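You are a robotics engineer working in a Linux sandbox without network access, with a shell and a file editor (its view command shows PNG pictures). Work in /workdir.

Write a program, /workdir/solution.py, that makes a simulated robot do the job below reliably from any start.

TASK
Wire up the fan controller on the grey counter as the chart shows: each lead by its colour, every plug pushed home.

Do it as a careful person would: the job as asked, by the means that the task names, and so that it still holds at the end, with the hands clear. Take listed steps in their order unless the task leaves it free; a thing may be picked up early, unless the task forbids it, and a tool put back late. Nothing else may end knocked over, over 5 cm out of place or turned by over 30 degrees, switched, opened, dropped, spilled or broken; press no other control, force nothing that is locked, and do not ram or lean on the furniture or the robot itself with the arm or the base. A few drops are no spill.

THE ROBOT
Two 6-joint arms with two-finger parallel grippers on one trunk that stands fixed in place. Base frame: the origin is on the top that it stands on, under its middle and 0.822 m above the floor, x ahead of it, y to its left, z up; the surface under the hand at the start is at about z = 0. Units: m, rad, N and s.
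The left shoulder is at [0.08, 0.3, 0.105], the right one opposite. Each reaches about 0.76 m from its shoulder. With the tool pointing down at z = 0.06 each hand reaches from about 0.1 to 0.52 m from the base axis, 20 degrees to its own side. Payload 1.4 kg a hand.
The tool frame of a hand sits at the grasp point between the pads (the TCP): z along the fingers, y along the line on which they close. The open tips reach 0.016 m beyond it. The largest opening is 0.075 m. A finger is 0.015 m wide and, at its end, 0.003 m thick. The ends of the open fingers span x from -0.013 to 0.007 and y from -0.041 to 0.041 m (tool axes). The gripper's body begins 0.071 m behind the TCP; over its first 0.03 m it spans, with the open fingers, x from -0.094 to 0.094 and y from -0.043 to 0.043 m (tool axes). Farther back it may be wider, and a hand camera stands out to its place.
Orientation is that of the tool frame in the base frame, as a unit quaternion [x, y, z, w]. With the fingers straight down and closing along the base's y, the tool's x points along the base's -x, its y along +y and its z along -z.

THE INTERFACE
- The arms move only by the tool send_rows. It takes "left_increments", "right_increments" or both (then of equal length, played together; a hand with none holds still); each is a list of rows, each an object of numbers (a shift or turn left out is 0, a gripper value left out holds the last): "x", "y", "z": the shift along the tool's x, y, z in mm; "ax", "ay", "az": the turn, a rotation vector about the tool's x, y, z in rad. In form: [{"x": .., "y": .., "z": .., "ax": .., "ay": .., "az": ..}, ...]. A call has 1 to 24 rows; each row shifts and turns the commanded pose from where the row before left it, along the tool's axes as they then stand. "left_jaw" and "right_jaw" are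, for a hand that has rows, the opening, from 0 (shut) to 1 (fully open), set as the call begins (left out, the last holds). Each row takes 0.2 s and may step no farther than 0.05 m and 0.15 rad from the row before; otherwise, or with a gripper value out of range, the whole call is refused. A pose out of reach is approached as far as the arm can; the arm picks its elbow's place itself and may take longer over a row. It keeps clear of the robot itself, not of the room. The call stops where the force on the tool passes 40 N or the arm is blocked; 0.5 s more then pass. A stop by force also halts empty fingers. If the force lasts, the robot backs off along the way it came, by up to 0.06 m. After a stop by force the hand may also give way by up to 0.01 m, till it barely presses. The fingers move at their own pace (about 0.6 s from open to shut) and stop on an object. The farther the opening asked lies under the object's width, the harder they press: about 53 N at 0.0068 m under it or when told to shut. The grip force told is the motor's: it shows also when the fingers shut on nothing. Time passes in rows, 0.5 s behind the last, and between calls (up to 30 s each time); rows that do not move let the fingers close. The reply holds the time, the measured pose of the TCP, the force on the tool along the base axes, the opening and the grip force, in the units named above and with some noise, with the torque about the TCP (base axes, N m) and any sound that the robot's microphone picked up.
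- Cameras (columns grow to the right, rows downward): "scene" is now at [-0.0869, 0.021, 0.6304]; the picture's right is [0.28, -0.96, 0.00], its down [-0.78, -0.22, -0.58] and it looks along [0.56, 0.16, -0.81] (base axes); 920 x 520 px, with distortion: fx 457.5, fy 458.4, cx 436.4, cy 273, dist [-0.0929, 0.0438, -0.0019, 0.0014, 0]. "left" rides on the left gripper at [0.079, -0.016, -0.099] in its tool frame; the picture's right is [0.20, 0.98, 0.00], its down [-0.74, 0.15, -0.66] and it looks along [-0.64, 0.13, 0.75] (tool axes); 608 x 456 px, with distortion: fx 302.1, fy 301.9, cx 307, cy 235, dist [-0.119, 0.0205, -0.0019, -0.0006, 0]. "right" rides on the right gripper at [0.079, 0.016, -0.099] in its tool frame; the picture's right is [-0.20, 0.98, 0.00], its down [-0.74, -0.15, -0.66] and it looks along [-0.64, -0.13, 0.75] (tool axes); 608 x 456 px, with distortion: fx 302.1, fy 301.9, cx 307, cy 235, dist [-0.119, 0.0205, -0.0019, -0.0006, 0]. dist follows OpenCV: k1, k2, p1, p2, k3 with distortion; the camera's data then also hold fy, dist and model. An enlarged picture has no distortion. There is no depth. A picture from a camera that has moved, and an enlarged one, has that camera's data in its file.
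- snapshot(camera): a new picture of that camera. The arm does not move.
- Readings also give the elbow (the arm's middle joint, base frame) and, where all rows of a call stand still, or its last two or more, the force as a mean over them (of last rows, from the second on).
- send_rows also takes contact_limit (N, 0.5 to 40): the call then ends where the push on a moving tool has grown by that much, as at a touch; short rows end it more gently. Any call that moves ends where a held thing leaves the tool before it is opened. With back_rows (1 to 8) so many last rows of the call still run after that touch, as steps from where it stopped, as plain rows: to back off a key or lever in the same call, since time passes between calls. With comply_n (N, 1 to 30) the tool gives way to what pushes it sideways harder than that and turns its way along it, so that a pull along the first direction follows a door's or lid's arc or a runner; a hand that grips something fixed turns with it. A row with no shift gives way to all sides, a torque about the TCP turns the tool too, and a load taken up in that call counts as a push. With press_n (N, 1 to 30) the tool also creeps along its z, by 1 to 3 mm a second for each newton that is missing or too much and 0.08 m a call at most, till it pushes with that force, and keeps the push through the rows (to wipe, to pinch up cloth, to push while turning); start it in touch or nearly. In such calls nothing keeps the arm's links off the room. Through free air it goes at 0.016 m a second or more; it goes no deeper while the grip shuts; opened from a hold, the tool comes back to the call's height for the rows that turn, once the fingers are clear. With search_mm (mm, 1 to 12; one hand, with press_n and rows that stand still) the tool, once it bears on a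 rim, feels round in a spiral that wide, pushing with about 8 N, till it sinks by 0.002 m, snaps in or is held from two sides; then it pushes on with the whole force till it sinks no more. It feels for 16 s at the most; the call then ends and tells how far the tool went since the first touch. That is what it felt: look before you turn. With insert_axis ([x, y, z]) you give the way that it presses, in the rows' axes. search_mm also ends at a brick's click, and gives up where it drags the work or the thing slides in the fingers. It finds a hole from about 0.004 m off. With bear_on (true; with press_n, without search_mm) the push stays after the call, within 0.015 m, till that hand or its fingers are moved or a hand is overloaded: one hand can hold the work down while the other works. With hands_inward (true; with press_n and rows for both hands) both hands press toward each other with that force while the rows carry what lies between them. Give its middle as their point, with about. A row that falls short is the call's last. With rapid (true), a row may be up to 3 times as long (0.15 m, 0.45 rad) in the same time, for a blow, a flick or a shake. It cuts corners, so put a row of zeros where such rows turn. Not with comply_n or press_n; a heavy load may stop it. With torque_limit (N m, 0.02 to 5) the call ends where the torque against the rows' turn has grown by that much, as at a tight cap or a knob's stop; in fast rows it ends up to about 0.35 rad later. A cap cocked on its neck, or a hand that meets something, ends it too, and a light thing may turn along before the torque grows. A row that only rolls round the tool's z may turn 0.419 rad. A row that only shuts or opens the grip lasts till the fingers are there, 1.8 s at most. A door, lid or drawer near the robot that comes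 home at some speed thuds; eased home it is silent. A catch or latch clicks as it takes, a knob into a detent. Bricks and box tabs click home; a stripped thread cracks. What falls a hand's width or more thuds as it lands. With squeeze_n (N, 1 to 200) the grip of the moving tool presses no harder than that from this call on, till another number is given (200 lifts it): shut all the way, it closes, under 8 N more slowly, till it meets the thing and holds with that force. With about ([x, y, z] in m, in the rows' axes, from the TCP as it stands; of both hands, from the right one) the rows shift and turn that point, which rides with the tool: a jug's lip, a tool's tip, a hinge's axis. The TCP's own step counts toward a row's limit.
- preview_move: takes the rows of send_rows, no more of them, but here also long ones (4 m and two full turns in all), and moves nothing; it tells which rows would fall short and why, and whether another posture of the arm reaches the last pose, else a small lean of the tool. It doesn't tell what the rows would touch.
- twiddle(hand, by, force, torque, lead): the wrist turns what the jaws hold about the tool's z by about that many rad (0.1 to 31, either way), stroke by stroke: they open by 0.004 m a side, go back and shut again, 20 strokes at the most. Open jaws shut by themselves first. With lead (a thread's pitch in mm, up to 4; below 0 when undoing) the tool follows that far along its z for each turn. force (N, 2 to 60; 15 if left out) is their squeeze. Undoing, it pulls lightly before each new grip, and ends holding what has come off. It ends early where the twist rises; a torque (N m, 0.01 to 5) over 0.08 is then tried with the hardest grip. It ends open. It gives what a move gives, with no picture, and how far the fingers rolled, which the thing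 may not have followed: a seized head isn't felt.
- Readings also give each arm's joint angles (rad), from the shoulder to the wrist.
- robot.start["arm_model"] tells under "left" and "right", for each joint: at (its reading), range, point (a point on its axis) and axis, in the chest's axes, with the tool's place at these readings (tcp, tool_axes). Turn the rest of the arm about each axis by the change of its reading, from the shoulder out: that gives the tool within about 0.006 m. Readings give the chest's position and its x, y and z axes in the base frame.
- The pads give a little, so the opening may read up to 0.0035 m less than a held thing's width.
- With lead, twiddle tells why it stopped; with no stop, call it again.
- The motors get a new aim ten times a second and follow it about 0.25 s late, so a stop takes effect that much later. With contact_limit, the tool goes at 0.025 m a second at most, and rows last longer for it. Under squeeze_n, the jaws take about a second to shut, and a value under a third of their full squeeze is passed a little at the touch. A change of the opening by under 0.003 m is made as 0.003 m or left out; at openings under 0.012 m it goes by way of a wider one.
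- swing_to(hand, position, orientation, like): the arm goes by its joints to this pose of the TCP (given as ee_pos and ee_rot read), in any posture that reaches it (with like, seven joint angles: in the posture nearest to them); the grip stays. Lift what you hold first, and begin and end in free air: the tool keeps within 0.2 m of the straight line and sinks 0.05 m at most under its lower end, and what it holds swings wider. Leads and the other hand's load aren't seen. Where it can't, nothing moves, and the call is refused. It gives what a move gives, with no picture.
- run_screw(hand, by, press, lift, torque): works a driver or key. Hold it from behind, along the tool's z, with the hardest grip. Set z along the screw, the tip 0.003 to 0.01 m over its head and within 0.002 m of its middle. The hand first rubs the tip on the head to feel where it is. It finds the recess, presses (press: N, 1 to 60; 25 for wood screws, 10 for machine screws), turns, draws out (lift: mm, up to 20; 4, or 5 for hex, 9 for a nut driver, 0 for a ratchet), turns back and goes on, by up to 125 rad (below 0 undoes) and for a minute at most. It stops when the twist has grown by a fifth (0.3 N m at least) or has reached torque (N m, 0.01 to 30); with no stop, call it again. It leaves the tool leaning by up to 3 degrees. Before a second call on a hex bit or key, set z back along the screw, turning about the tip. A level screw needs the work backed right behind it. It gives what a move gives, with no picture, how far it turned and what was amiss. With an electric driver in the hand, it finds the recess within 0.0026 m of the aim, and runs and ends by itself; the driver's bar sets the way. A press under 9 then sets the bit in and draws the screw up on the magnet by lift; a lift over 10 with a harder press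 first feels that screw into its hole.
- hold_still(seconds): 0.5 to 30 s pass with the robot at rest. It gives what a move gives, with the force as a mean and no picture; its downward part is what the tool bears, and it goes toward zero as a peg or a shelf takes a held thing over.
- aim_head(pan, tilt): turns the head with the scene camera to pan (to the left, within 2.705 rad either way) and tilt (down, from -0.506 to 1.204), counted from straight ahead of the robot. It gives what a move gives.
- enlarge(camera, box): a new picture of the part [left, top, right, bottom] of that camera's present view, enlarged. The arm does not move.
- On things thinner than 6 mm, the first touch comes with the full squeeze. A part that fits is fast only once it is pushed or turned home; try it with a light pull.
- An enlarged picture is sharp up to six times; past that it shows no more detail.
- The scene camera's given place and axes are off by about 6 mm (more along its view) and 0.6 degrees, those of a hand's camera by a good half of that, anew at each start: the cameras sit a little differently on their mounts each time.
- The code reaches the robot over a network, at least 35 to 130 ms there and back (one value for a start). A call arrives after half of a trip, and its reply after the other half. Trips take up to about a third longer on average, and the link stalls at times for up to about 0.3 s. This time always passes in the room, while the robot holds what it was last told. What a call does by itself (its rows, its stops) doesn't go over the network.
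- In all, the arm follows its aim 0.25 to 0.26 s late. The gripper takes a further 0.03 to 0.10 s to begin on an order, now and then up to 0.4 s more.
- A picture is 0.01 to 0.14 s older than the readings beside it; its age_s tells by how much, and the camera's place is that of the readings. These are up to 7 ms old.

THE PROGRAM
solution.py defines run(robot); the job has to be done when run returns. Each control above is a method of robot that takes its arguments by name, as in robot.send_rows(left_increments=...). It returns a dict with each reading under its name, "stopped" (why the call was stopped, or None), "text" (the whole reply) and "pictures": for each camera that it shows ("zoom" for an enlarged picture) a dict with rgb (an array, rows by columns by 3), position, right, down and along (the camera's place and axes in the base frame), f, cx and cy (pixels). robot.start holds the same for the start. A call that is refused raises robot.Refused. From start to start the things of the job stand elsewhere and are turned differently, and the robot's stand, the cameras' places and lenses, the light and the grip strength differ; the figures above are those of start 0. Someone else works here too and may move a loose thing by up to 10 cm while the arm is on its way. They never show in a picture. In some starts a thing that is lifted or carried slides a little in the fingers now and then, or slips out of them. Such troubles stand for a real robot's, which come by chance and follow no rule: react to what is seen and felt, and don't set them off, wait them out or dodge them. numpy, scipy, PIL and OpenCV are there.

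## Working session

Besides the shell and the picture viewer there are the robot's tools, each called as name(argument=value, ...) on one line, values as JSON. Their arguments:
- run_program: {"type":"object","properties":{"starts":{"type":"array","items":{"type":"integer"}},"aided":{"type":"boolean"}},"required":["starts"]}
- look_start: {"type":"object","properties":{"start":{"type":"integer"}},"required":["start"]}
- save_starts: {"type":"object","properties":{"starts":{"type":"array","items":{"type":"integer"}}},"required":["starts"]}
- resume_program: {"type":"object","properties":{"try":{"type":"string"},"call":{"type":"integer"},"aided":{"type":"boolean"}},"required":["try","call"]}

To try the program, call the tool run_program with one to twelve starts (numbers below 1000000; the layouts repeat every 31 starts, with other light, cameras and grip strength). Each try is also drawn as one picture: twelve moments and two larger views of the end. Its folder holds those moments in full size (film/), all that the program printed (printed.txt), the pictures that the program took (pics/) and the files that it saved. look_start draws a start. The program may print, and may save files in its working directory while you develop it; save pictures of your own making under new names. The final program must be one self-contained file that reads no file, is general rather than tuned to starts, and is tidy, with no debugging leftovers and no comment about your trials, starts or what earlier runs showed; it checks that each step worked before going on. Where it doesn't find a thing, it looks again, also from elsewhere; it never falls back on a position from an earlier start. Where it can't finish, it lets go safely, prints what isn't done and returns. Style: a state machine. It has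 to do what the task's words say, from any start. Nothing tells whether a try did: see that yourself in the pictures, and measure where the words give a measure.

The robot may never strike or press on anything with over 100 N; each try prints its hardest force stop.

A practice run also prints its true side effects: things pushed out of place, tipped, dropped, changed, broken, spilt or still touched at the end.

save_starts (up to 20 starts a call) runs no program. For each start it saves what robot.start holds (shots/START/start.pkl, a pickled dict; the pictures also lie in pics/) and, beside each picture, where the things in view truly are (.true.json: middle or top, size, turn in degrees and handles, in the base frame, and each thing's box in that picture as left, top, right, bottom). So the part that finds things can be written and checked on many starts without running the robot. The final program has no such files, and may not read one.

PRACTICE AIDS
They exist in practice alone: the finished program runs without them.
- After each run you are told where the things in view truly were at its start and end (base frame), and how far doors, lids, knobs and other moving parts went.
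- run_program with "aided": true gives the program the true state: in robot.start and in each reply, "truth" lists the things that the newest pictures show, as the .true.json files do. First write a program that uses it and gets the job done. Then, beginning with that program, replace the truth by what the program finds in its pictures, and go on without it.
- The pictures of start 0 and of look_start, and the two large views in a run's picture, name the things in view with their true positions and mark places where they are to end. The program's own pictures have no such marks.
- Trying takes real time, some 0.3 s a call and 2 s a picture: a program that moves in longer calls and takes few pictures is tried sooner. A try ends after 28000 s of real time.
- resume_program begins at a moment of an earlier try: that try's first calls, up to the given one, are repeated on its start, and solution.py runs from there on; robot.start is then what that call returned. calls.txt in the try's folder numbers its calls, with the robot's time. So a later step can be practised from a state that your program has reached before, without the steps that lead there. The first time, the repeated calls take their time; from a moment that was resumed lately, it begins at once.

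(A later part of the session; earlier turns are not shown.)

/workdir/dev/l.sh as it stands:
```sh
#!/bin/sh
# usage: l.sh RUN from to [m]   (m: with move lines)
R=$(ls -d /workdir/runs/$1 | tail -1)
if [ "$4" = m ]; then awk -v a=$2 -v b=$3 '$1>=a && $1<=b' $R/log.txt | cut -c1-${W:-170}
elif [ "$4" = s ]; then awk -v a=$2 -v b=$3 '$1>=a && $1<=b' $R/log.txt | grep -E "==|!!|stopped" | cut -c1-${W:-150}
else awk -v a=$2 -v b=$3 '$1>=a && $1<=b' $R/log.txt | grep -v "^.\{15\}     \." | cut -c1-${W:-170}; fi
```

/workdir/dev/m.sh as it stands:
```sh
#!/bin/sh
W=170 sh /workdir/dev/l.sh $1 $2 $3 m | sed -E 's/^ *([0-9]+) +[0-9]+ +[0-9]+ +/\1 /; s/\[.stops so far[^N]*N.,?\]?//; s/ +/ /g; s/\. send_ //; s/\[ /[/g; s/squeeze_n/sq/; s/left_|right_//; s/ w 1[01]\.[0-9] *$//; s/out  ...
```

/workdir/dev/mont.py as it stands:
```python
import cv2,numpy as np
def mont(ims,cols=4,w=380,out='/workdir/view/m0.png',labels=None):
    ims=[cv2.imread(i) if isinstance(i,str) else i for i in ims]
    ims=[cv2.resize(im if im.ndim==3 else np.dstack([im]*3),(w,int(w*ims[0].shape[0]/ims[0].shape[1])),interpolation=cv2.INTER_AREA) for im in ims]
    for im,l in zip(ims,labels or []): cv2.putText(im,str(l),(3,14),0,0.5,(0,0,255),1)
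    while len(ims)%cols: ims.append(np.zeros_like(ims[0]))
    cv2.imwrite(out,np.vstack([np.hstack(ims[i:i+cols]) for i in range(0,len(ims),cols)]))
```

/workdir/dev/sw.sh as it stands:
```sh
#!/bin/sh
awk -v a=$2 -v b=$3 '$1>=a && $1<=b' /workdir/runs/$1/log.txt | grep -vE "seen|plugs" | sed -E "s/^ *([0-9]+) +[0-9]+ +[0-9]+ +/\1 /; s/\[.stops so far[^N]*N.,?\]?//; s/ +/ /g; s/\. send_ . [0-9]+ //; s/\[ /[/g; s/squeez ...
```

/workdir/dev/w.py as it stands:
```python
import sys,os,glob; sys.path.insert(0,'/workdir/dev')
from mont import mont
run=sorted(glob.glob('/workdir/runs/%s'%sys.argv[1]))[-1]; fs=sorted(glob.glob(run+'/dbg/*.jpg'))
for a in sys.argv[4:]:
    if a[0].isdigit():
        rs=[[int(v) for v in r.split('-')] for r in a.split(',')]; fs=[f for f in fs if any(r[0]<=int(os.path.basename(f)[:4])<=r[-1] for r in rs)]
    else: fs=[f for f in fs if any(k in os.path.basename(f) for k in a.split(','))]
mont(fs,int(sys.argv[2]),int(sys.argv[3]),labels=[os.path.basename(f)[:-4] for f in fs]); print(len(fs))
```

View /workdir/view/m0.png

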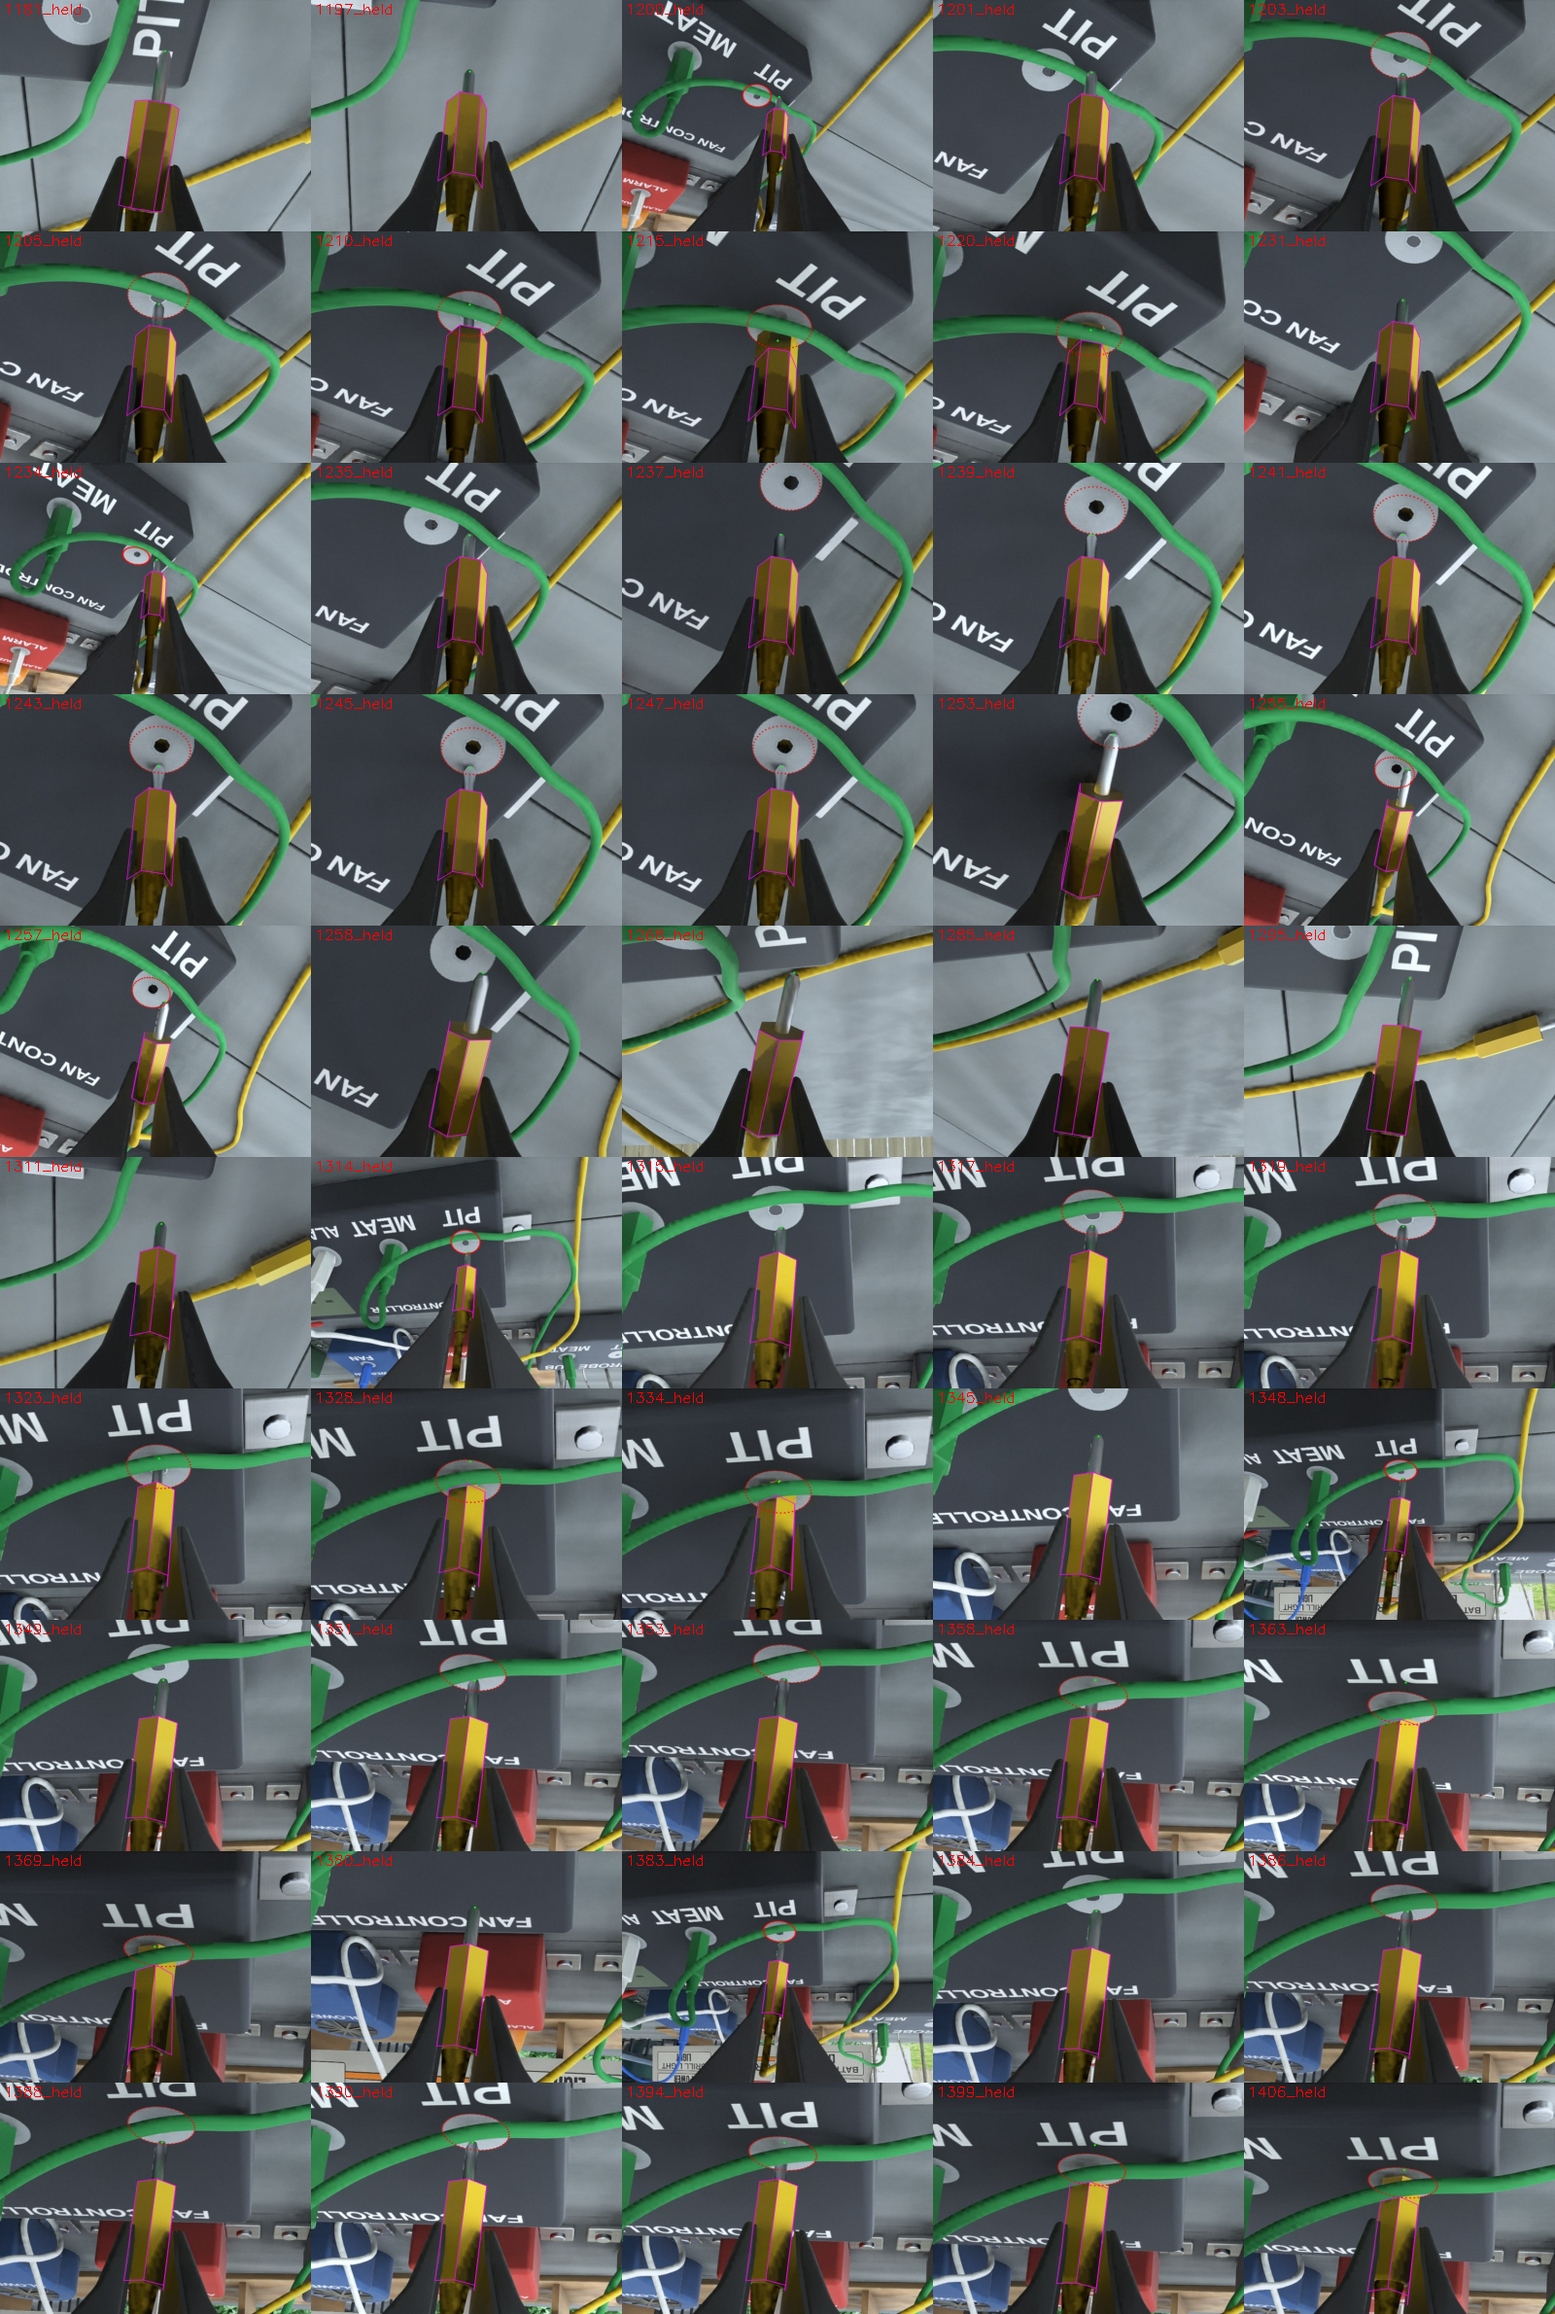

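```bash
cd /workdir && cat dev/parts/20_vision.py
```

```text
# --------------------------------------------------------------------------- pictures

class View:
    """A picture with its pinhole camera."""

    def __init__(self, rgb, origin, axes, focal, centre):
        self.rgb, self.origin, self.axes = rgb, np.array(origin, float), np.array(axes, float)
        self.focal, self.centre = float(focal), np.array(centre, float)

    @classmethod
    def of(cls, picture):
        return cls(np.asarray(picture["rgb"], np.float32), picture["position"],
                   [picture["right"], picture["down"], picture["along"]],
                   picture["f"], (picture["cx"], picture["cy"]))

    def project(self, points):
        local = (np.asarray(points, float) - self.origin) @ self.axes.T
        return self.centre + self.focal * local[..., :2] / np.maximum(local[..., 2:], 1e-3)

    def ray(self, pixels):
        flat = (np.asarray(pixels, float) - self.centre) / self.focal
        return unit(flat @ self.axes[:2] + self.axes[2])

    def at_height(self, pixels, height):
        ray = self.ray(pixels)
        return self.origin + ray * (height - self.origin[2]) / np.minimum(ray[..., 2:], -1e-3)

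    def scale(self, point):
        """Pixels to a metre at this point."""
        return self.focal / max((point - self.origin) @ self.axes[2], 0.02)

    def shows(self, points, border=0):
        pixels = self.project(points)
        return np.all((pixels > border) & (pixels < np.array(self.rgb.shape[1::-1]) - border), axis=-1)

    def around(self, point, half):
        """The part of the picture within half pixels of a point."""
        left, top = corner = np.maximum(self.project(point).astype(int) - half, 0)
        return View(self.rgb[top:top + 2 * half, left:left + 2 * half], self.origin, self.axes, self.focal,
                    self.centre - corner)

    def colour_map(self, colour, grey, shaded=False):
        """How much each pixel looks like that lead (0 to 1); grey is the counter's colour in this camera.

        Where white may be shaded, every grey counts as 1 and what is brighter than its surroundings as 2.
        """
        rgb = np.minimum(cv2.GaussianBlur(self.rgb, (0, 0), 0.7) / grey, 255 / grey.max()).astype(np.float32)
        hue, saturation, value = cv2.split(cv2.cvtColor(rgb, cv2.COLOR_RGB2HSV))
        if colour == "white":
            if shaded:
                return (ramp(value, 0.15, 0.3) * ramp(saturation, 0.45, 0.3)
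                        * (1 + ramp(value / np.median(value), 1.15, 1.45)))
            brightness = rgb.mean(axis=2)
            sheen = np.maximum(cv2.medianBlur(np.minimum(80 * brightness, 255).astype(np.uint8), 71) / np.float32(80), 1)
            return ramp(brightness / sheen, 1.13, 1.32) * ramp(saturation, 0.30, 0.20)
        low, high = HUES[colour]
        hue = (hue + 60) % 360 - 60
        return (ramp(hue, low - 3, low + 2) * ramp(hue, high + 3, high - 2)
                * ramp(saturation * np.maximum(value, 1), 0.2, 0.4) * ramp(value, 0.2, 0.4))

    def edge_map(self, floor=0.035):
        """Edge tensors (xx, xy, yy) that reach 1 on any clear edge, faint or strong."""
        image = cv2.GaussianBlur(np.sqrt(self.rgb + 10), (0, 0), 1.2)
        dx, dy = (cv2.Sobel(image, cv2.CV_32F, i, 1 - i, scale=0.125) for i in (1, 0))
        tensor = np.dstack([(a * b).mean(axis=2) for a, b in ((dx, dx), (dx, dy), (dy, dy))])
        strongest = cv2.dilate(tensor[..., 0] + tensor[..., 2], np.ones((7, 7), np.uint8))
        return tensor / (strongest + floor ** 2)[..., None]


def stitch(views):
    """One view from several overlapping enlargements of the same camera, brought to the first one's exposure."""
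    focal = views[0].focal
    low = np.min([-view.centre / view.focal for view in views], axis=0)
    high = np.max([(np.array(view.rgb.shape[1::-1]) - view.centre) / view.focal for view in views], axis=0)
    width, height = ((high - low) * focal).astype(int)
    rgb = np.zeros((height, width, 3), np.float32)
    for view in views:
        scale = focal / view.focal
        placing = np.column_stack([scale * np.eye(2), -low * focal - scale * view.centre])
        part = cv2.warpAffine(view.rgb + 1, placing, (width, height), borderValue=(np.nan,) * 3)
        inside = np.isfinite(part[..., 0])
        shared = inside & (rgb[..., 0] > 0)
        rgb[inside] = part[inside] * (np.median(rgb[shared] / part[shared], axis=0) if shared.any() else 1)
    return View(rgb, views[0].origin, views[0].axes, focal, -low * focal)


def sample(image, pixels):
    """The image's values at any array of pixels."""
    count = pixels.size // 2
    rows = np.zeros((-(-count // 1024), 1024, 2), np.float32)
    rows.reshape(-1, 2)[:count] = pixels.reshape(-1, 2)
    values = cv2.remap(image, rows, None, cv2.INTER_LINEAR).reshape(-1, *image.shape[2:])
    return values[:count].reshape(pixels.shape[:-1] + image.shape[2:])


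def widen(edges, sigma):
    """An edge map whose edges are felt from farther off; crowded ones count no more than one."""
    tensor = cv2.GaussianBlur(edges, (0, 0), sigma) * np.float32(np.hypot(1, sigma / 1.2))
    return tensor / np.maximum(tensor[..., :1] + tensor[..., 2:], 1)


def edge_support(edges, starts, ends, count):
    """Mean edge strength along image segments, counting only edges that run along them."""
    steps = (np.arange(count)[:, None] + 0.5) / count
    tensor = sample(edges, starts[..., None, :] + (ends - starts)[..., None, :] * steps).mean(axis=-2)
    dx, dy = np.moveaxis(unit(ends - starts), -1, 0)
    return tensor[..., 0] * dy * dy - 2 * tensor[..., 1] * dx * dy + tensor[..., 2] * dx * dx


def climb(score, start, spread, rounds=10, count=160):
    """Cross-entropy search for the parameters with the highest score."""
    random = np.random.default_rng(1)
    best = mean = np.array(start, float)
    spread = np.array(spread, float)
    shape, top = np.eye(len(mean)), -np.inf
    for _ in range(rounds):
        steps = random.standard_normal((count, len(mean))) @ np.linalg.cholesky(shape).T
        trials = np.vstack([best, mean, mean + steps * spread])
        scores = score(trials)
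        order = np.argsort(-scores)[:count // 7]
        best, top = trials[order[0]], scores[order[0]]
        offsets = (trials[order] - mean) / spread
        shape = 0.25 * shape + 0.75 * offsets.T @ offsets / len(order) + 1e-10 * np.eye(len(mean))
        mean = trials[order].mean(axis=0)
    return best, top


# --------------------------------------------------------------------------- plugs in pictures

def facing_frame(view, centres, axes):
    """Unit vectors across a plug: one sideways in the picture, one toward the camera."""
    side = unit(np.cross(axes, view.origin - centres))
    return side, np.cross(side, axes)


def outline_score(view, mask, centres, axes, gap):
    """How well plug bodies (axes point to the pin) fill a colour map, with gap metres of play."""
    side, toward = facing_frame(view, centres, axes)
    slant = np.sum(axes * unit(view.origin - centres), axis=1)[:, None]
    stretch = 1 / np.sqrt(np.maximum(1 - slant ** 2, 0.15))
    along, cap = np.linspace(-1, 1, 6) * (BODY / 2 - 0.002), np.array([-0.7, 0, 0.7])

    def colour(lengthwise, across, depth=0.0):
        lengthwise, across, depth = (np.broadcast_to(part, np.broadcast(lengthwise, across, depth, slant).shape)
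                                     for part in (lengthwise, across, depth))
        points = (centres[:, None] + lengthwise[..., None] * axes[:, None]
                  + across[..., None] * side[:, None] + depth[..., None] * toward[:, None])
        return sample(mask, view.project(points)).mean(axis=1)

    def end(sign, shift):
        bulge = -sign * np.sign(slant) * np.sqrt(1 - cap ** 2) * RADIUS
        return sign * (BODY / 2 + shift * stretch), cap * RADIUS, bulge

    flanks = [colour(along, sign * (RADIUS - gap)) - colour(along, sign * (RADIUS + gap)) for sign in (1, -1)]
    front = colour(*end(1, -gap)) - colour(*end(1, gap))
    shoulders = colour(*end(-1, -gap)) - sum(colour(-BODY / 2 - (gap + 0.002) * stretch, sign * (RADIUS + 0.0003))
                                             for sign in (1, -1)) / 2
    tail = colour(-BODY / 2 - np.array([0.004, 0.008, 0.012, 0.016]), 0.0)
    nose = colour(BODY / 2 + RADIUS * abs(slant) * stretch + np.array([0.004, 0.008]), 0.0)
    return (1.5 * sum(flanks) + 1.5 * front + shoulders + 1.5 * tail + colour(along, 0.0) - 0.7 * nose) / 8


def find_plugs(view, mask, resting_place, depth_doubt=0.002):
    """All plug-shaped parts of a colour map, best first, as (score, centre, axis).

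    resting_place(pixel) tells where a plug seen at that pixel would lie.
    """
    thickness = cv2.distanceTransform((mask > 0.4).astype(np.uint8), cv2.DIST_L2, 5)
    smooth = cv2.GaussianBlur(thickness, (0, 0), 1.5)
    rows, columns = np.nonzero((smooth >= cv2.dilate(smooth, np.ones((5, 5), np.uint8))) & (thickness > 2))
    seeds = []
    for index in np.argsort(-thickness[rows, columns]):
        place = resting_place(np.array([columns[index], rows[index]]))
        if place is None or not 0.0022 < thickness[rows[index], columns[index]] / view.scale(place) < 0.011:
            continue
        if len(seeds) < 120 and all(norm(place - other) > 0.009 for other in seeds):
            seeds.append(place)
    heading, rise, shift = (grid.ravel() for grid in np.meshgrid(
        np.radians(np.arange(0, 360, 10)), [0, -0.6, -1.1], np.linspace(-0.009, 0.009, 7)))
    found = []
    for seed in seeds:
        axes = direction(heading, rise)
        centres = seed + shift[:, None] * axes
        scores = outline_score(view, mask, centres, axes, 0.002) + 0.05 * rise
        best = scores.argmax()
        if scores[best] < 0.4:
            continue
        basis = np.vstack([view.axes[:2], unit(seed - view.origin)])

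        def score(trials, gap):
            return (outline_score(view, mask, centres[best] + trials[:, :3] @ basis, direction(*trials[:, 3:].T), gap)
                    - 0.01 * (trials[:, 2] / depth_doubt) ** 2 - 0.08 * abs(trials[:, 4]))

        pose = [0, 0, 0, heading[best], rise[best]]
        pose, _ = climb(lambda t: score(t, 0.0014), pose, [0.002, 0.002, depth_doubt, 0.12, 0.2], 6, 100)
        value = score(pose[None], 0.0018)[0]
        pose, _ = climb(lambda t: score(t, 0.0007), pose, [0.0007, 0.0007, depth_doubt / 2, 0.04, 0.1], 6, 100)
        found.append((value, centres[best] + pose[:3] @ basis, direction(*pose[3:])))
    found.sort(key=lambda plug: -plug[0])
    distinct = []
    for plug in found:
        if all(norm(view.project(plug[1]) - view.project(other[1])) > 0.0095 * view.scale(plug[1])
               for other in distinct):
            distinct.append(plug)
    return distinct


def find_cable(view, mask, middle, reach):
    """Straight pieces of cable round a point, taken to lie on the counter, as (centre, axis); the clearest first."""
    steps = np.arange(-reach, reach, 0.0015)
    points = lattice(middle[0] + steps, middle[1] + steps, [CABLE_RADIUS])
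    points = points[sample(mask, view.project(points)) > 0.6]
    if not len(points):
        return []
    axes = direction(np.radians(np.arange(0, 180, 12)))
    lines = points[:, None, None] + np.linspace(-0.011, 0.011, 7)[:, None] * axes[:, None]
    core, left, right = (sample(mask, view.project(lines + aside * np.cross(UP, axes)[:, None])).mean(axis=2)
                         for aside in (0, 0.0045, -0.0045))
    scores, pieces = core - (left + right) / 2, []
    for index in np.argsort(-scores.max(axis=1)):
        if scores[index].max() > 0.65 and all(norm(points[index] - centre) > 0.012 for centre, _ in pieces):
            pieces.append((points[index], axes[scores[index].argmax()]))
    return pieces


def fit_hand_camera(views):
    """Where a hand camera truly sits (tool frame), from the edges of the open fingers; also the fit's score."""
    edges = sum(view.edge_map() for view in views) / len(views)
    lines = np.concatenate([FINGER_EDGES, FINGER_EDGES * [1, -1, 1]])

    def score(shifts, edges):
        ends = views[0].project(lines - shifts[:, None, None, :])
        return edge_support(edges, ends[:, :, 0], ends[:, :, 1], 12).mean(axis=1)

    grid = lattice(*[np.linspace(-0.012, 0.012, 21)] * 3)
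    fits = [climb(lambda shifts: score(shifts, edges), shift, [0.0007] * 3, 6, 80)
            for shift in grid[np.argsort(-score(grid, widen(edges, 3)))[:8]]]
    shift, value = max(fits, key=lambda fit: fit[1])
    return views[0].origin + shift, value


def ridge_points(view, fronts, axes, rolls, behind):
    """The picture's points of a plug's four nearest ridges, at these distances behind its front."""
    side, toward = facing_frame(view, fronts, axes)
    turns = (wrap(6 * rolls[:, None]) / 6 + np.arange(4) * np.pi / 3)[..., None]
    corners = fronts[:, None] + CORNER_RADIUS * (np.cos(turns) * side[:, None] + np.sin(turns) * toward[:, None])
    return [view.project(corners - length * axes[:, None]) for length in behind]


def line_support(edges, corners, count):
    """Mean edge strength along lines through corners."""
    return np.average(edge_support(edges, corners[:, :-1], corners[:, 1:], count), axis=1,
                      weights=norm(np.diff(corners, axis=1), axis=-1) + 1e-6)


def plug_edges(view, edges, colour, fronts, axes, rolls, bare):
    """How well a plug's sides (so far as they are bare), ridges, ends, pin and boot lie on edges, and none on its faces."""
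    front, near, farther, middle, back = ridge_points(view, fronts, axes, rolls, (0, 0.002, 0.0035, bare * BODY, BODY))
    sideways = facing_frame(view, fronts, axes)[0][:, None] * [[1], [-1]]
    root, tip, heel, tail = (view.project((fronts + along * axes)[:, None] + radius * sideways) for along, radius in (
        (0.3 * PIN_LENGTH[colour], PIN_RADIUS[colour]), (PIN_LENGTH[colour] - 0.002, PIN_RADIUS[colour]), *BOOT))

    def lengthwise(starts, ends):
        return edge_support(edges, starts, ends, 10).mean(axis=1)

    def crosswise(corners):
        return line_support(edges, corners, 6)

    return (2 * lengthwise(front[:, ::3], middle[:, ::3]) + 1.5 * lengthwise(front[:, 1:3], back[:, 1:3])
            + lengthwise(root, tip) + 2.5 * crosswise(front) + bare * (1.8 * crosswise(back) + lengthwise(heel, tail))
            - 1.2 * np.maximum(crosswise(near), crosswise(farther))) / (7 + 2.8 * bare)


def plug_ends(view, edges, colour, fronts, axes, rolls):
    """How well the pin's tapered tip and the body's chamfered rear lie on edges; they tell the foreshortening."""
    side, toward = (vectors[:, None] for vectors in facing_frame(view, fronts, axes))
    slant = np.sum(axes * unit(fronts - view.origin), axis=1)[:, None]

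    def circle(along, radius, turns):
        offsets = along[..., None] * axes[:, None] + radius[..., None] * (
            np.cos(turns)[..., None] * side + np.sin(turns)[..., None] * toward)
        return view.project(fronts[:, None] + offsets)

    outward, length, radius = np.radians(np.linspace(15, 165, 7)), PIN_LENGTH[colour], PIN_RADIUS[colour]
    sideways, forward = np.cos(outward), np.sin(outward)
    on_end = TAPER * np.sqrt(1 - slant ** 2) * forward > (1 - TIP_SHARE) * radius * np.hypot(sideways, forward * slant)
    tip = circle(length - TAPER * ~on_end, radius * np.where(on_end, TIP_SHARE, 1), np.arctan2(forward * slant, sideways))
    turns = np.radians(np.linspace(55, 125, 7))
    hexagon = CORNER_RADIUS * np.cos(np.pi / 6) / np.cos((turns - rolls[:, None]) % (np.pi / 3) - np.pi / 6)
    rear = [circle(np.array(-BODY - cut), hexagon - cut, turns) for cut in (0, CHAMFER)]
    return 0.4 * line_support(edges, tip, 3) + 0.3 * sum(line_support(edges, line, 3) for line in rear)


def plug_likeness(view, edges, mask, colour, fronts, axes, rolls, bare, gap=0.0012):
    """How well a plug fits a close picture: its edges, its colour, and how sharply that ends at its sides and front."""
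    side, toward = facing_frame(view, fronts, axes)
    slant = np.sign(np.sum(axes * (view.origin - fronts), axis=1))[:, None]
    along, across = np.tile([0.15, 0.45, 0.75], 2) * bare * BODY, np.repeat([1, -1], 3)
    cap = np.array([-0.8, -0.55, 0.55, 0.8])

    def tint(lengthwise, sideways, depth):
        points = (fronts[:, None] + lengthwise[:, None] * axes[:, None]
                  + sideways[:, None] * side[:, None] + depth[..., None] * toward[:, None])
        return sample(mask, view.project(points)).mean(axis=1)

    bulge = -slant * np.sqrt(1 - cap ** 2) * RADIUS
    sides = tint(-along, across * (RADIUS - gap), 0 * along) - tint(-along, across * (RADIUS + gap), 0 * along)
    front = tint(0 * cap - gap, cap * RADIUS, bulge) - tint(0 * cap + gap, cap * RADIUS, bulge)
    face = tint(-np.array([gap, gap, *along[:3]]), np.array([-0.2, 0.2, 0, 0, 0]) * RADIUS, np.full(5, RADIUS))
    shape = plug_edges(view, edges, colour, fronts, axes, rolls, bare)
    return shape + 0.4 * np.clip((sides + front) / 2, shape, 1) + 0.4 * np.minimum(face - 1, 0)


def fit_loose_plug(view, mask, colour, centre, axis, reach, turn, depth_doubt):
    """Centre, axis and score of the plug that lies within reach of centre and within a turn of axis."""
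    edges, sight = view.edge_map(), unit(centre - view.origin)
    coarse, wide = (widen(edges, size * view.scale(centre)) for size in (0.001, 0.0005))

    def pose(trials):
        return centre + trials[:, :3] @ [[1, 0, 0], [0, 1, 0], sight], direction(*trials[:, 3:5].T)

    def likeness(trials, edges):
        centres, axes = pose(trials)
        return plug_likeness(view, edges, mask, colour, centres + BODY / 2 * axes, axes, trials[:, 5], 1)

    def score(trials, edges):
        return (likeness(trials, edges) - 0.02 * (trials[:, 2] / depth_doubt) ** 2 - 0.15 * abs(trials[:, 4])
                - 2 * norm(trials[:, :2], axis=1))

    span = np.arange(-reach, reach, 0.0017)
    grid = lattice(span, span, [0], bearing(axis) + np.arange(-turn, turn + 0.01, 0.15), [0, -0.6], [0.25])
    grid = grid[(norm(grid[:, :2], axis=1) < reach) & (sample(mask, view.project(pose(grid)[0])) > 0.3)]
    if not len(grid):
        return centre, axis, 0
    by_edges, by_outline = np.hstack([(score(part, coarse), outline_score(view, mask, *pose(part), 0.002))
                                      for part in np.array_split(grid, 1 + len(grid) // 4000)])
    fits = []
    for weight in (1, 0) * 4:
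        trial = grid[(by_edges + weight * by_outline).argmax()]
        by_edges[norm((grid - trial) * [1, 1, 0, 0.01, 0.006, 0], axis=1) < 0.004] = -9
        trial, _ = climb(lambda t: score(t, wide), trial, [0.001, 0.001, depth_doubt, 0.07, 0.2, 0.3], 8, 120)
        fits.append(climb(lambda t: score(t, edges), trial, [0.0003, 0.0003, depth_doubt / 3, 0.015, 0.07, 0.08], 8, 120))
        if fits[-1][1] > 0.85:
            break
    trial = max(fits, key=lambda fit: fit[1])[0][None]
    return *(part[0] for part in pose(trial)), likeness(trial, edges)[0]


def held_pose(trials):
    """Front face centre and axis (tool frame) of a plug in the fingers, from reach, offset, side, angle and slew."""
    reach, offset, side, angle, slew = trials.T[:5]
    axes = unit(np.stack([np.sin(angle), slew, np.cos(angle)], axis=-1))
    across = np.stack([np.cos(angle), 0 * angle, -np.sin(angle)], axis=-1)
    return PINCH + reach[:, None] * axes + offset[:, None] * across + side[:, None] * [0, 1, 0], axes


def foreshortened(view, pose, turns):
    """Poses of a held plug that are turned toward or away from the camera, with its front edge the same in the picture."""
    front, axis = held_pose(pose[None])
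    toward = facing_frame(view, front, axis)[1]
    cos, sin = np.cos(turns)[:, None], np.sin(turns)[:, None]
    axes = cos * axis + sin * toward
    x, y, z = (front + RADIUS * (toward - cos * toward + sin * axis) - PINCH).T
    angle, flat = np.arctan2(axes[:, 0], axes[:, 2]), norm(axes[:, ::2], axis=1)
    reach = (x * np.sin(angle) + z * np.cos(angle)) / flat
    return np.column_stack([reach, x * np.cos(angle) - z * np.sin(angle), y - reach * axes[:, 1], angle,
                            axes[:, 1] / flat, np.full(len(turns), pose[5])])


def fit_held_plug(view, mask, colour, usual, doubt):
    """Pose parameters of the plug in the fingers (view in the tool frame), and the fit's score."""
    edges = view.edge_map()
    wide = widen(edges, 3)

    def likeness(trials, edges):
        return plug_likeness(view, edges, mask, colour, *held_pose(trials), trials[:, 5], 0.4)

    def score(trials, edges):
        return (likeness(trials, edges) + 0.4 * plug_ends(view, edges, colour, *held_pose(trials), trials[:, 5])
                - 0.02 * (((trials - usual * [1, 1, 0, 1, 0, 0])[:, :5] / doubt) ** 2).sum(axis=1))

    def polish(pose):
        return climb(lambda t: score(t, edges), pose, [0.0003, 0.0005, 0.0002, 0.02, 0.008, 0.04], 10)

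    def refine(pose):
        return polish(climb(lambda t: score(t, wide), pose, [0.0012, 0.0015, 0.0006, min(doubt[3], 0.1), 0.02, 0.15], 8)[0])

    fits = [refine(usual)]
    if fits[0][1] < 0.85:
        trials = usual + np.random.default_rng(1).standard_normal((8000, 6)) * [*doubt * [1.3, 0.7, 0.7, 1, 0.7], 1]
        fits += [refine(trial) for trial in trials[np.argsort(-score(trials, widen(edges, 5)))[:2]]]
    trials = foreshortened(view, max(fits, key=lambda fit: fit[1])[0], np.radians(np.arange(-20, 20, 0.5)))
    scores = score(trials, edges)
    peaks = np.flatnonzero((scores >= np.roll(scores, 1)) & (scores >= np.roll(scores, -1)))
    fits += [polish(trials[peak]) for peak in peaks[np.argsort(-scores[peaks])[:3]]]
    pose = max(fits, key=lambda fit: fit[1])[0]
    return pose, likeness(pose[None], edges)[0]


# --------------------------------------------------------------------------- sockets in pictures

def ring_points(centres, leans, radius, count=48):
    turns = np.linspace(0, 2 * np.pi, count, endpoint=False)
    flat = np.stack([np.cos(turns), np.sin(turns)], axis=-1) * radius
    return centres[:, None] + np.concatenate([np.broadcast_to(flat, (len(centres), count, 2)),
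                                              -(leans @ flat.T)[..., None]], axis=-1)


def fit_ring(view, guess, radius, doubt, hidden, grey):
    """Centre and upward normal of the socket's ring near guess, and the share of its rim that was seen.

    doubt tells how far off the guess may be across the view, along it and in lean; hidden marks the held plug's pixels.
    """
    edges = view.edge_map(0.02) * ~hidden[..., None]
    smooth = cv2.GaussianBlur((view.rgb * grey.mean() / grey).astype(np.float32), (0, 0), 1.5) + 20
    pale, plain = np.log(smooth.min(axis=2)), ramp(smooth.min(axis=2) / smooth.max(axis=2), 0.55, 0.75)
    basis = np.vstack([view.axes[:2], unit(guess - view.origin)])
    reach, depth, lean = doubt

    def score(trials, edges, gap):
        centres, leans = guess + trials[:, :3] @ basis, trials[:, 3:]
        rim, inner, outer = (view.project(ring_points(centres, leans, radius + shift)) for shift in (0, -gap, gap))
        tangent = unit(np.roll(rim, -1, axis=1) - np.roll(rim, 1, axis=1))
        brighter = ramp(sample(pale, inner) - sample(pale, outer), 0, 0.05) * sample(plain, inner)
        seen = (edge_support(edges, rim - tangent, rim + tangent, 1) * (0.3 + 0.7 * brighter)).mean(axis=1)
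        return seen - 0.02 * ((trials[:, 2:] / [depth, lean, lean]) ** 2).sum(axis=1)

    span = np.arange(-reach, reach, 0.0007)
    grid = lattice(span, span, [-depth, 0, depth] if depth > 0.01 else [0], [0], [0])
    wide = widen(edges, 0.0006 * view.scale(guess))
    scores = np.concatenate([score(part, wide, 0.0015) for part in np.array_split(grid, 1 + len(grid) // 8000)])
    spread, fits = np.array([0.0005, 0.0005, depth / 2, lean / 2, lean / 2]), []
    for _ in range(3):
        pose = grid[scores.argmax()]
        scores[norm(grid[:, :2] - pose[:2], axis=1) < 0.004] = -1
        pose, _ = climb(lambda t: score(t, wide, 0.0012), pose, spread, 6, 120)
        fits.append(climb(lambda t: score(t, edges, 0.0008), pose, 0.4 * spread, 10, 120))
        if fits[-1][1] > 0.6:
            break
    pose, value = max(fits, key=lambda fit: fit[1])
    return guess + pose[:3] @ basis, unit(np.array([*pose[3:], 1])), value


def fit_panel(view):
    """Place of the controller's middle socket, the turn of the panel and the fit's score, from the scene picture."""
    step = 0.001
    xs, ys = np.arange(0.15, 0.72, step), np.arange(-0.45, 0.70, step)
    plane = np.stack(np.broadcast_arrays(xs[:, None], ys, TOP), axis=-1)
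    top_view = sample(view.rgb.min(axis=2), view.project(plane))
    radius = np.hypot(*np.mgrid[-13:14, -13:14]) * step
    ring = (ramp(radius, RING_RADIUS + 0.0007, RING_RADIUS - 0.0007) * ramp(radius, 0.001, 0.004)).astype(np.float32)
    likeness = np.maximum(np.pad(cv2.matchTemplate(top_view, ring, cv2.TM_CCOEFF_NORMED), 13), 0) ** 2
    layout = np.array(list(SOCKETS.values()))

    def score(trials, image):
        cos, sin = trials[:, 3:] * np.cos(trials[:, 2:3]), trials[:, 3:] * np.sin(trials[:, 2:3])
        x = trials[:, :1] + cos * layout[:, 0] - sin * layout[:, 1]
        y = trials[:, 1:2] + sin * layout[:, 0] + cos * layout[:, 1]
        return sample(image, np.stack([y - ys[0], x - xs[0]], axis=-1) / step).mean(axis=1)

    grid = lattice(np.arange(0.18, 0.48, 0.004), np.arange(-0.05, 0.40, 0.004), np.linspace(-0.2, 0.2, 21), [1])
    wide = cv2.GaussianBlur(cv2.dilate(likeness, np.ones((5, 5), np.uint8)), (0, 0), 2)
    scores = np.concatenate([score(part, wide) for part in np.array_split(grid, 10)])
    pose, _ = climb(lambda trials: score(trials, wide), grid[scores.argmax()], [0.002, 0.002, 0.01, 0.01], 6)
    pose, value = climb(lambda trials: score(trials, likeness), pose, [0.001, 0.001, 0.004, 0.004], 8)
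    return pose[:2], pose[2], value
```

```bash
cd /workdir && python dev/w.py 065_start124 6 260 1300-1690 held; sh dev/m.sh 065_start124 1370 1412 | cut -c1-140 | grep -v " [lr] [0-9]* p"; sh dev/sw.sh 065_start124 1435 1500 | cut -c1-140
```

```text
52
1370 r 4 {'sq': 6, 'jaw': 0.0} p [504.2 -205.7 64.8] F [-3.2 1.3 -0.2]
1371 lead [12. -1.5]
1372 lead [12.6 -0.9]
1373 lead [12.6 -0.5]
1374 lead [12.9 0.8]
1375 lead [12.6 -0.5]
1376 r 4 {'sq': 200, 'jaw': 0.0} p [505.2 -202.4 70.6] F [-1.1 1.6 0.2]
1379 held 0.80 [21.7 -6.5 -0.5] [40.9 0.3 27. ]
1379 == stand orange grill LIGHT right
1379 == carry orange grill LIGHT right
1382 held 0.73 [21.9 -6.4 -0.7] [40.8 0.2 28.8]
1382 ring 0.55 moved [12.3 -6.5 -9.3] to_hole [19.5 -8.4 -35.3] plug [-0.2 3.2]
1383 held 0.74 [21.7 -6.1 -0.2] [40.4 -0.4 -28.1]
1383 == aim orange grill LIGHT right
1385 held 0.71 [21.8 -6.1 -0.1] [40.3 -0.4 -27.2]
1385 ring 0.43 moved [-1.3 2.2 1. ] to_hole [-1.1 0.4 -6.4] plug [1.4 -1.7]
1387 held 0.67 [21.8 -6.2 -0.5] [40.4 0.1 27.8]
1387 ring 0.24 moved [0.7 -1.6 0.7] to_hole [0.7 -0.6 -3.5] plug [0.2 -0.6]
1387 == carry orange grill LIGHT right
1390 held 0.68 [21.9 -6.2 -0.2] [40.6 -0.3 -27.1]
1390 ring 0.40 moved [20.1 9.5 -9.6] to_hole [19.2 1. -38.9] plug [-10.9 -6.7]
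1393 held 0.75 [21.9 -6.3 -0.2] [40.4 -0.4 -28. ]
1393 ring 0.39 moved [24.4 8.2 -13.7] to_hole [25.9 -16.3 -43.5] plug [-10.7 -7.7]
1396 held 0.79 [21.8 -6.4 -0.4] [40.5 -0.2 29.9]
1396 ring 0.40 moved [6.6 -0.5 -7.3] to_hole [11.6 14. -33.3] plug [1. 3.3]
1396 !! Setback the socket is not seen under the plug
1396 == recover orange grill LIGHT right
1397 r 4 {'sq': 200, 'jaw': 0.0} p [508.5 -256.7 100.4] F [-0.5 0.3 1. ]
1398 == lay_down orange grill LIGHT right
1411 r 4 {'jaw': 0.267} p [409.9 -306.4 18.9] F [0.3 0.2 0.1] w 20.1 
1412 == survey orange grill LIGHT right

1435 p [504 -219 84] F [1 0. 0] w 10 
1436 p [504 -219 81] F [0 -0 3] w 10 
1437 p [504 -219 81. ] F [0 -1 7. ] w 10 
1438 p [507 -218. 90] F [-1 0 -0] w 10 
1439 held 1.00 [23 -2. 0. ] [52 -1. 5]
1440 p [503 -182 88] F [1 0. -0] w 10 
1441 p [507 -183 75] F [-0 0 0. ] w 10 
1441 == swing orange grill LIGHT right
1442 p [506 -190 71] F [0 -0 0] w 10 
1443 p [508 -197 69] F [0 0 0] w 10 
1444 p [508 -200 70] F [-1 1 1] w 10 
1445 p [508 -197 70] F [-3. 0 -0] w 10 
1446 {'sq': 6, j: 0.0} p [509 -197 70] F [-2 0 -0] w 11 
1447 p [509 -197 71] F [-2 1 -0] w 11  [1,-9.
1448 p [508 -197 74] F [-1 1 -1. ] w 11  [3,-10.
1449 p [508 -197. 74] F [-2 1 0. ] w 11  [4,-10]
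1450 p [508 -197 75] F [-1 2 -0] w 11  [5,-11]
1451 p [508 -198. 74] F [-2 2 0. ] w 11  [6.,-10]
1452 {'sq': 200, j: 0.0} p [508 -198 74] F [-1 2 -1] w 10 
1453 p [508. -193 74] F [-2 0 -0] w 10 
1454 p [509 -193. 108] F [-3 -1 -0] w 10 
1455 held 1.06 [24 -4 -0] [44 -0 5]
1455 == stand orange grill LIGHT right
1456 p [517 -230 122] F [-2 0 -0] w 10 
1457 p [505 -222 90] F [2 -0 0] w 10 
1458 p [505 -222 87] F [2 -0 -0] w 10 
1459 p [505 -222 84] F [2 0 0] w 10 
1460 p [505 -222 83. ] F [1 -0 4] w 10 
1461 p [505 -221 82] F [0. -2 9] w 10 
1462 p [508 -221 92] F [-1 0 -0] w 10 
1463 held 1.03 [24 -4. -0] [44 -0 5. ]
1464 p [504 -189 87] F [2 -0 0] w 10 
1465 p [505 -190 73] F [1 -0 0] w 10 
1465 == swing orange grill LIGHT right
1466 p [505 -195 72] F [0 0 0] w 10 
1467 p [507 -202 71] F [-1. 1 -0] w 10 
1468 p [507 -204 71] F [-0 2 0] w 10 
1469 p [507. -202 71] F [-2 0 0] w 10 
1470 {'sq': 6, j: 0.0} p [507 -202 71] F [-1 0 -0] w 11 
1471 p [509 -202 73] F [-2 0 -0] w 11  [0,-9]
1472 p [508. -200 72] F [-1 2 -0] w 11  [0,-7]
1473 p [507 -198 76] F [-2 0 -1] w 11  [1,-9.
1474 p [507 -198 76] F [-1 1 -0] w 11  [2.,-10]
1475 p [507 -197. 75. ] F [-1 1 -1. ] w 11  [2,-9]
1476 {'sq': 200, j: 0.0} p [507 -197 75] F [-0 1. 0. ] w 10 
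1477 p [506 -190 74] F [-2 -0 -0] w 10 
1478 p [506 -190 109] F [-2 0 -1] w 10 
1479 held 1.06 [24 -4 -0] [44 -0 5]
1479 == stand orange grill LIGHT right
1480 p [520 -230 122] F [-3 0 -0] w 10 
1481 p [503 -223 91] F [1 0 -0] w 10 
1482 p [502 -223 88] F [2 0 -0] w 10 
1483 p [503 -223 85] F [2 0 -0] w 10 
1484 p [503. -223 82] F [1 -1 3] w 10 
1485 p [502 -222 82] F [0 -2. 7] w 10 
1486 p [505 -222 90] F [-1 -0 -0] w 10 
1487 held 1.00 [24 -3 -0] [42 -0 4]
1488 p [503 -188 90] F [1. -0 0] w 10 
1489 p [506 -190 69] F [-0 -0 1] w 10 
1489 == swing orange grill LIGHT right
1490 p [506 -196 67] F [-0 0 1] w 10 
1491 p [508 -202 66] F [-1 0 0] w 10 
1492 p [508 -204 68] F [-2 2 -0] w 10 
1493 p [507 -202 68] F [-0 0 -0] w 10 
1494 {'sq': 6, j: 0.0} p [507 -202 68] F [-1 0 -0] w 11 
1495 p [510. -201 70. ] F [-2 1 -0] w 11  [0,-10]
1496 p [507 -200. 67] F [-1 1 -0] w 11  [1,-7]
1497 p [509 -199 72] F [-1 0 -0] w 11  [1,-9]
1498 p [508 -197 71] F [-3 2 -0] w 11  [1,-9]
1499 p [508 -196 70] F [-2 0 -1] w 11  [2,-8]
1500 {'sq': 200, j: 0.0} p [508 -196 70] F [0 2 -0] w 10 
```

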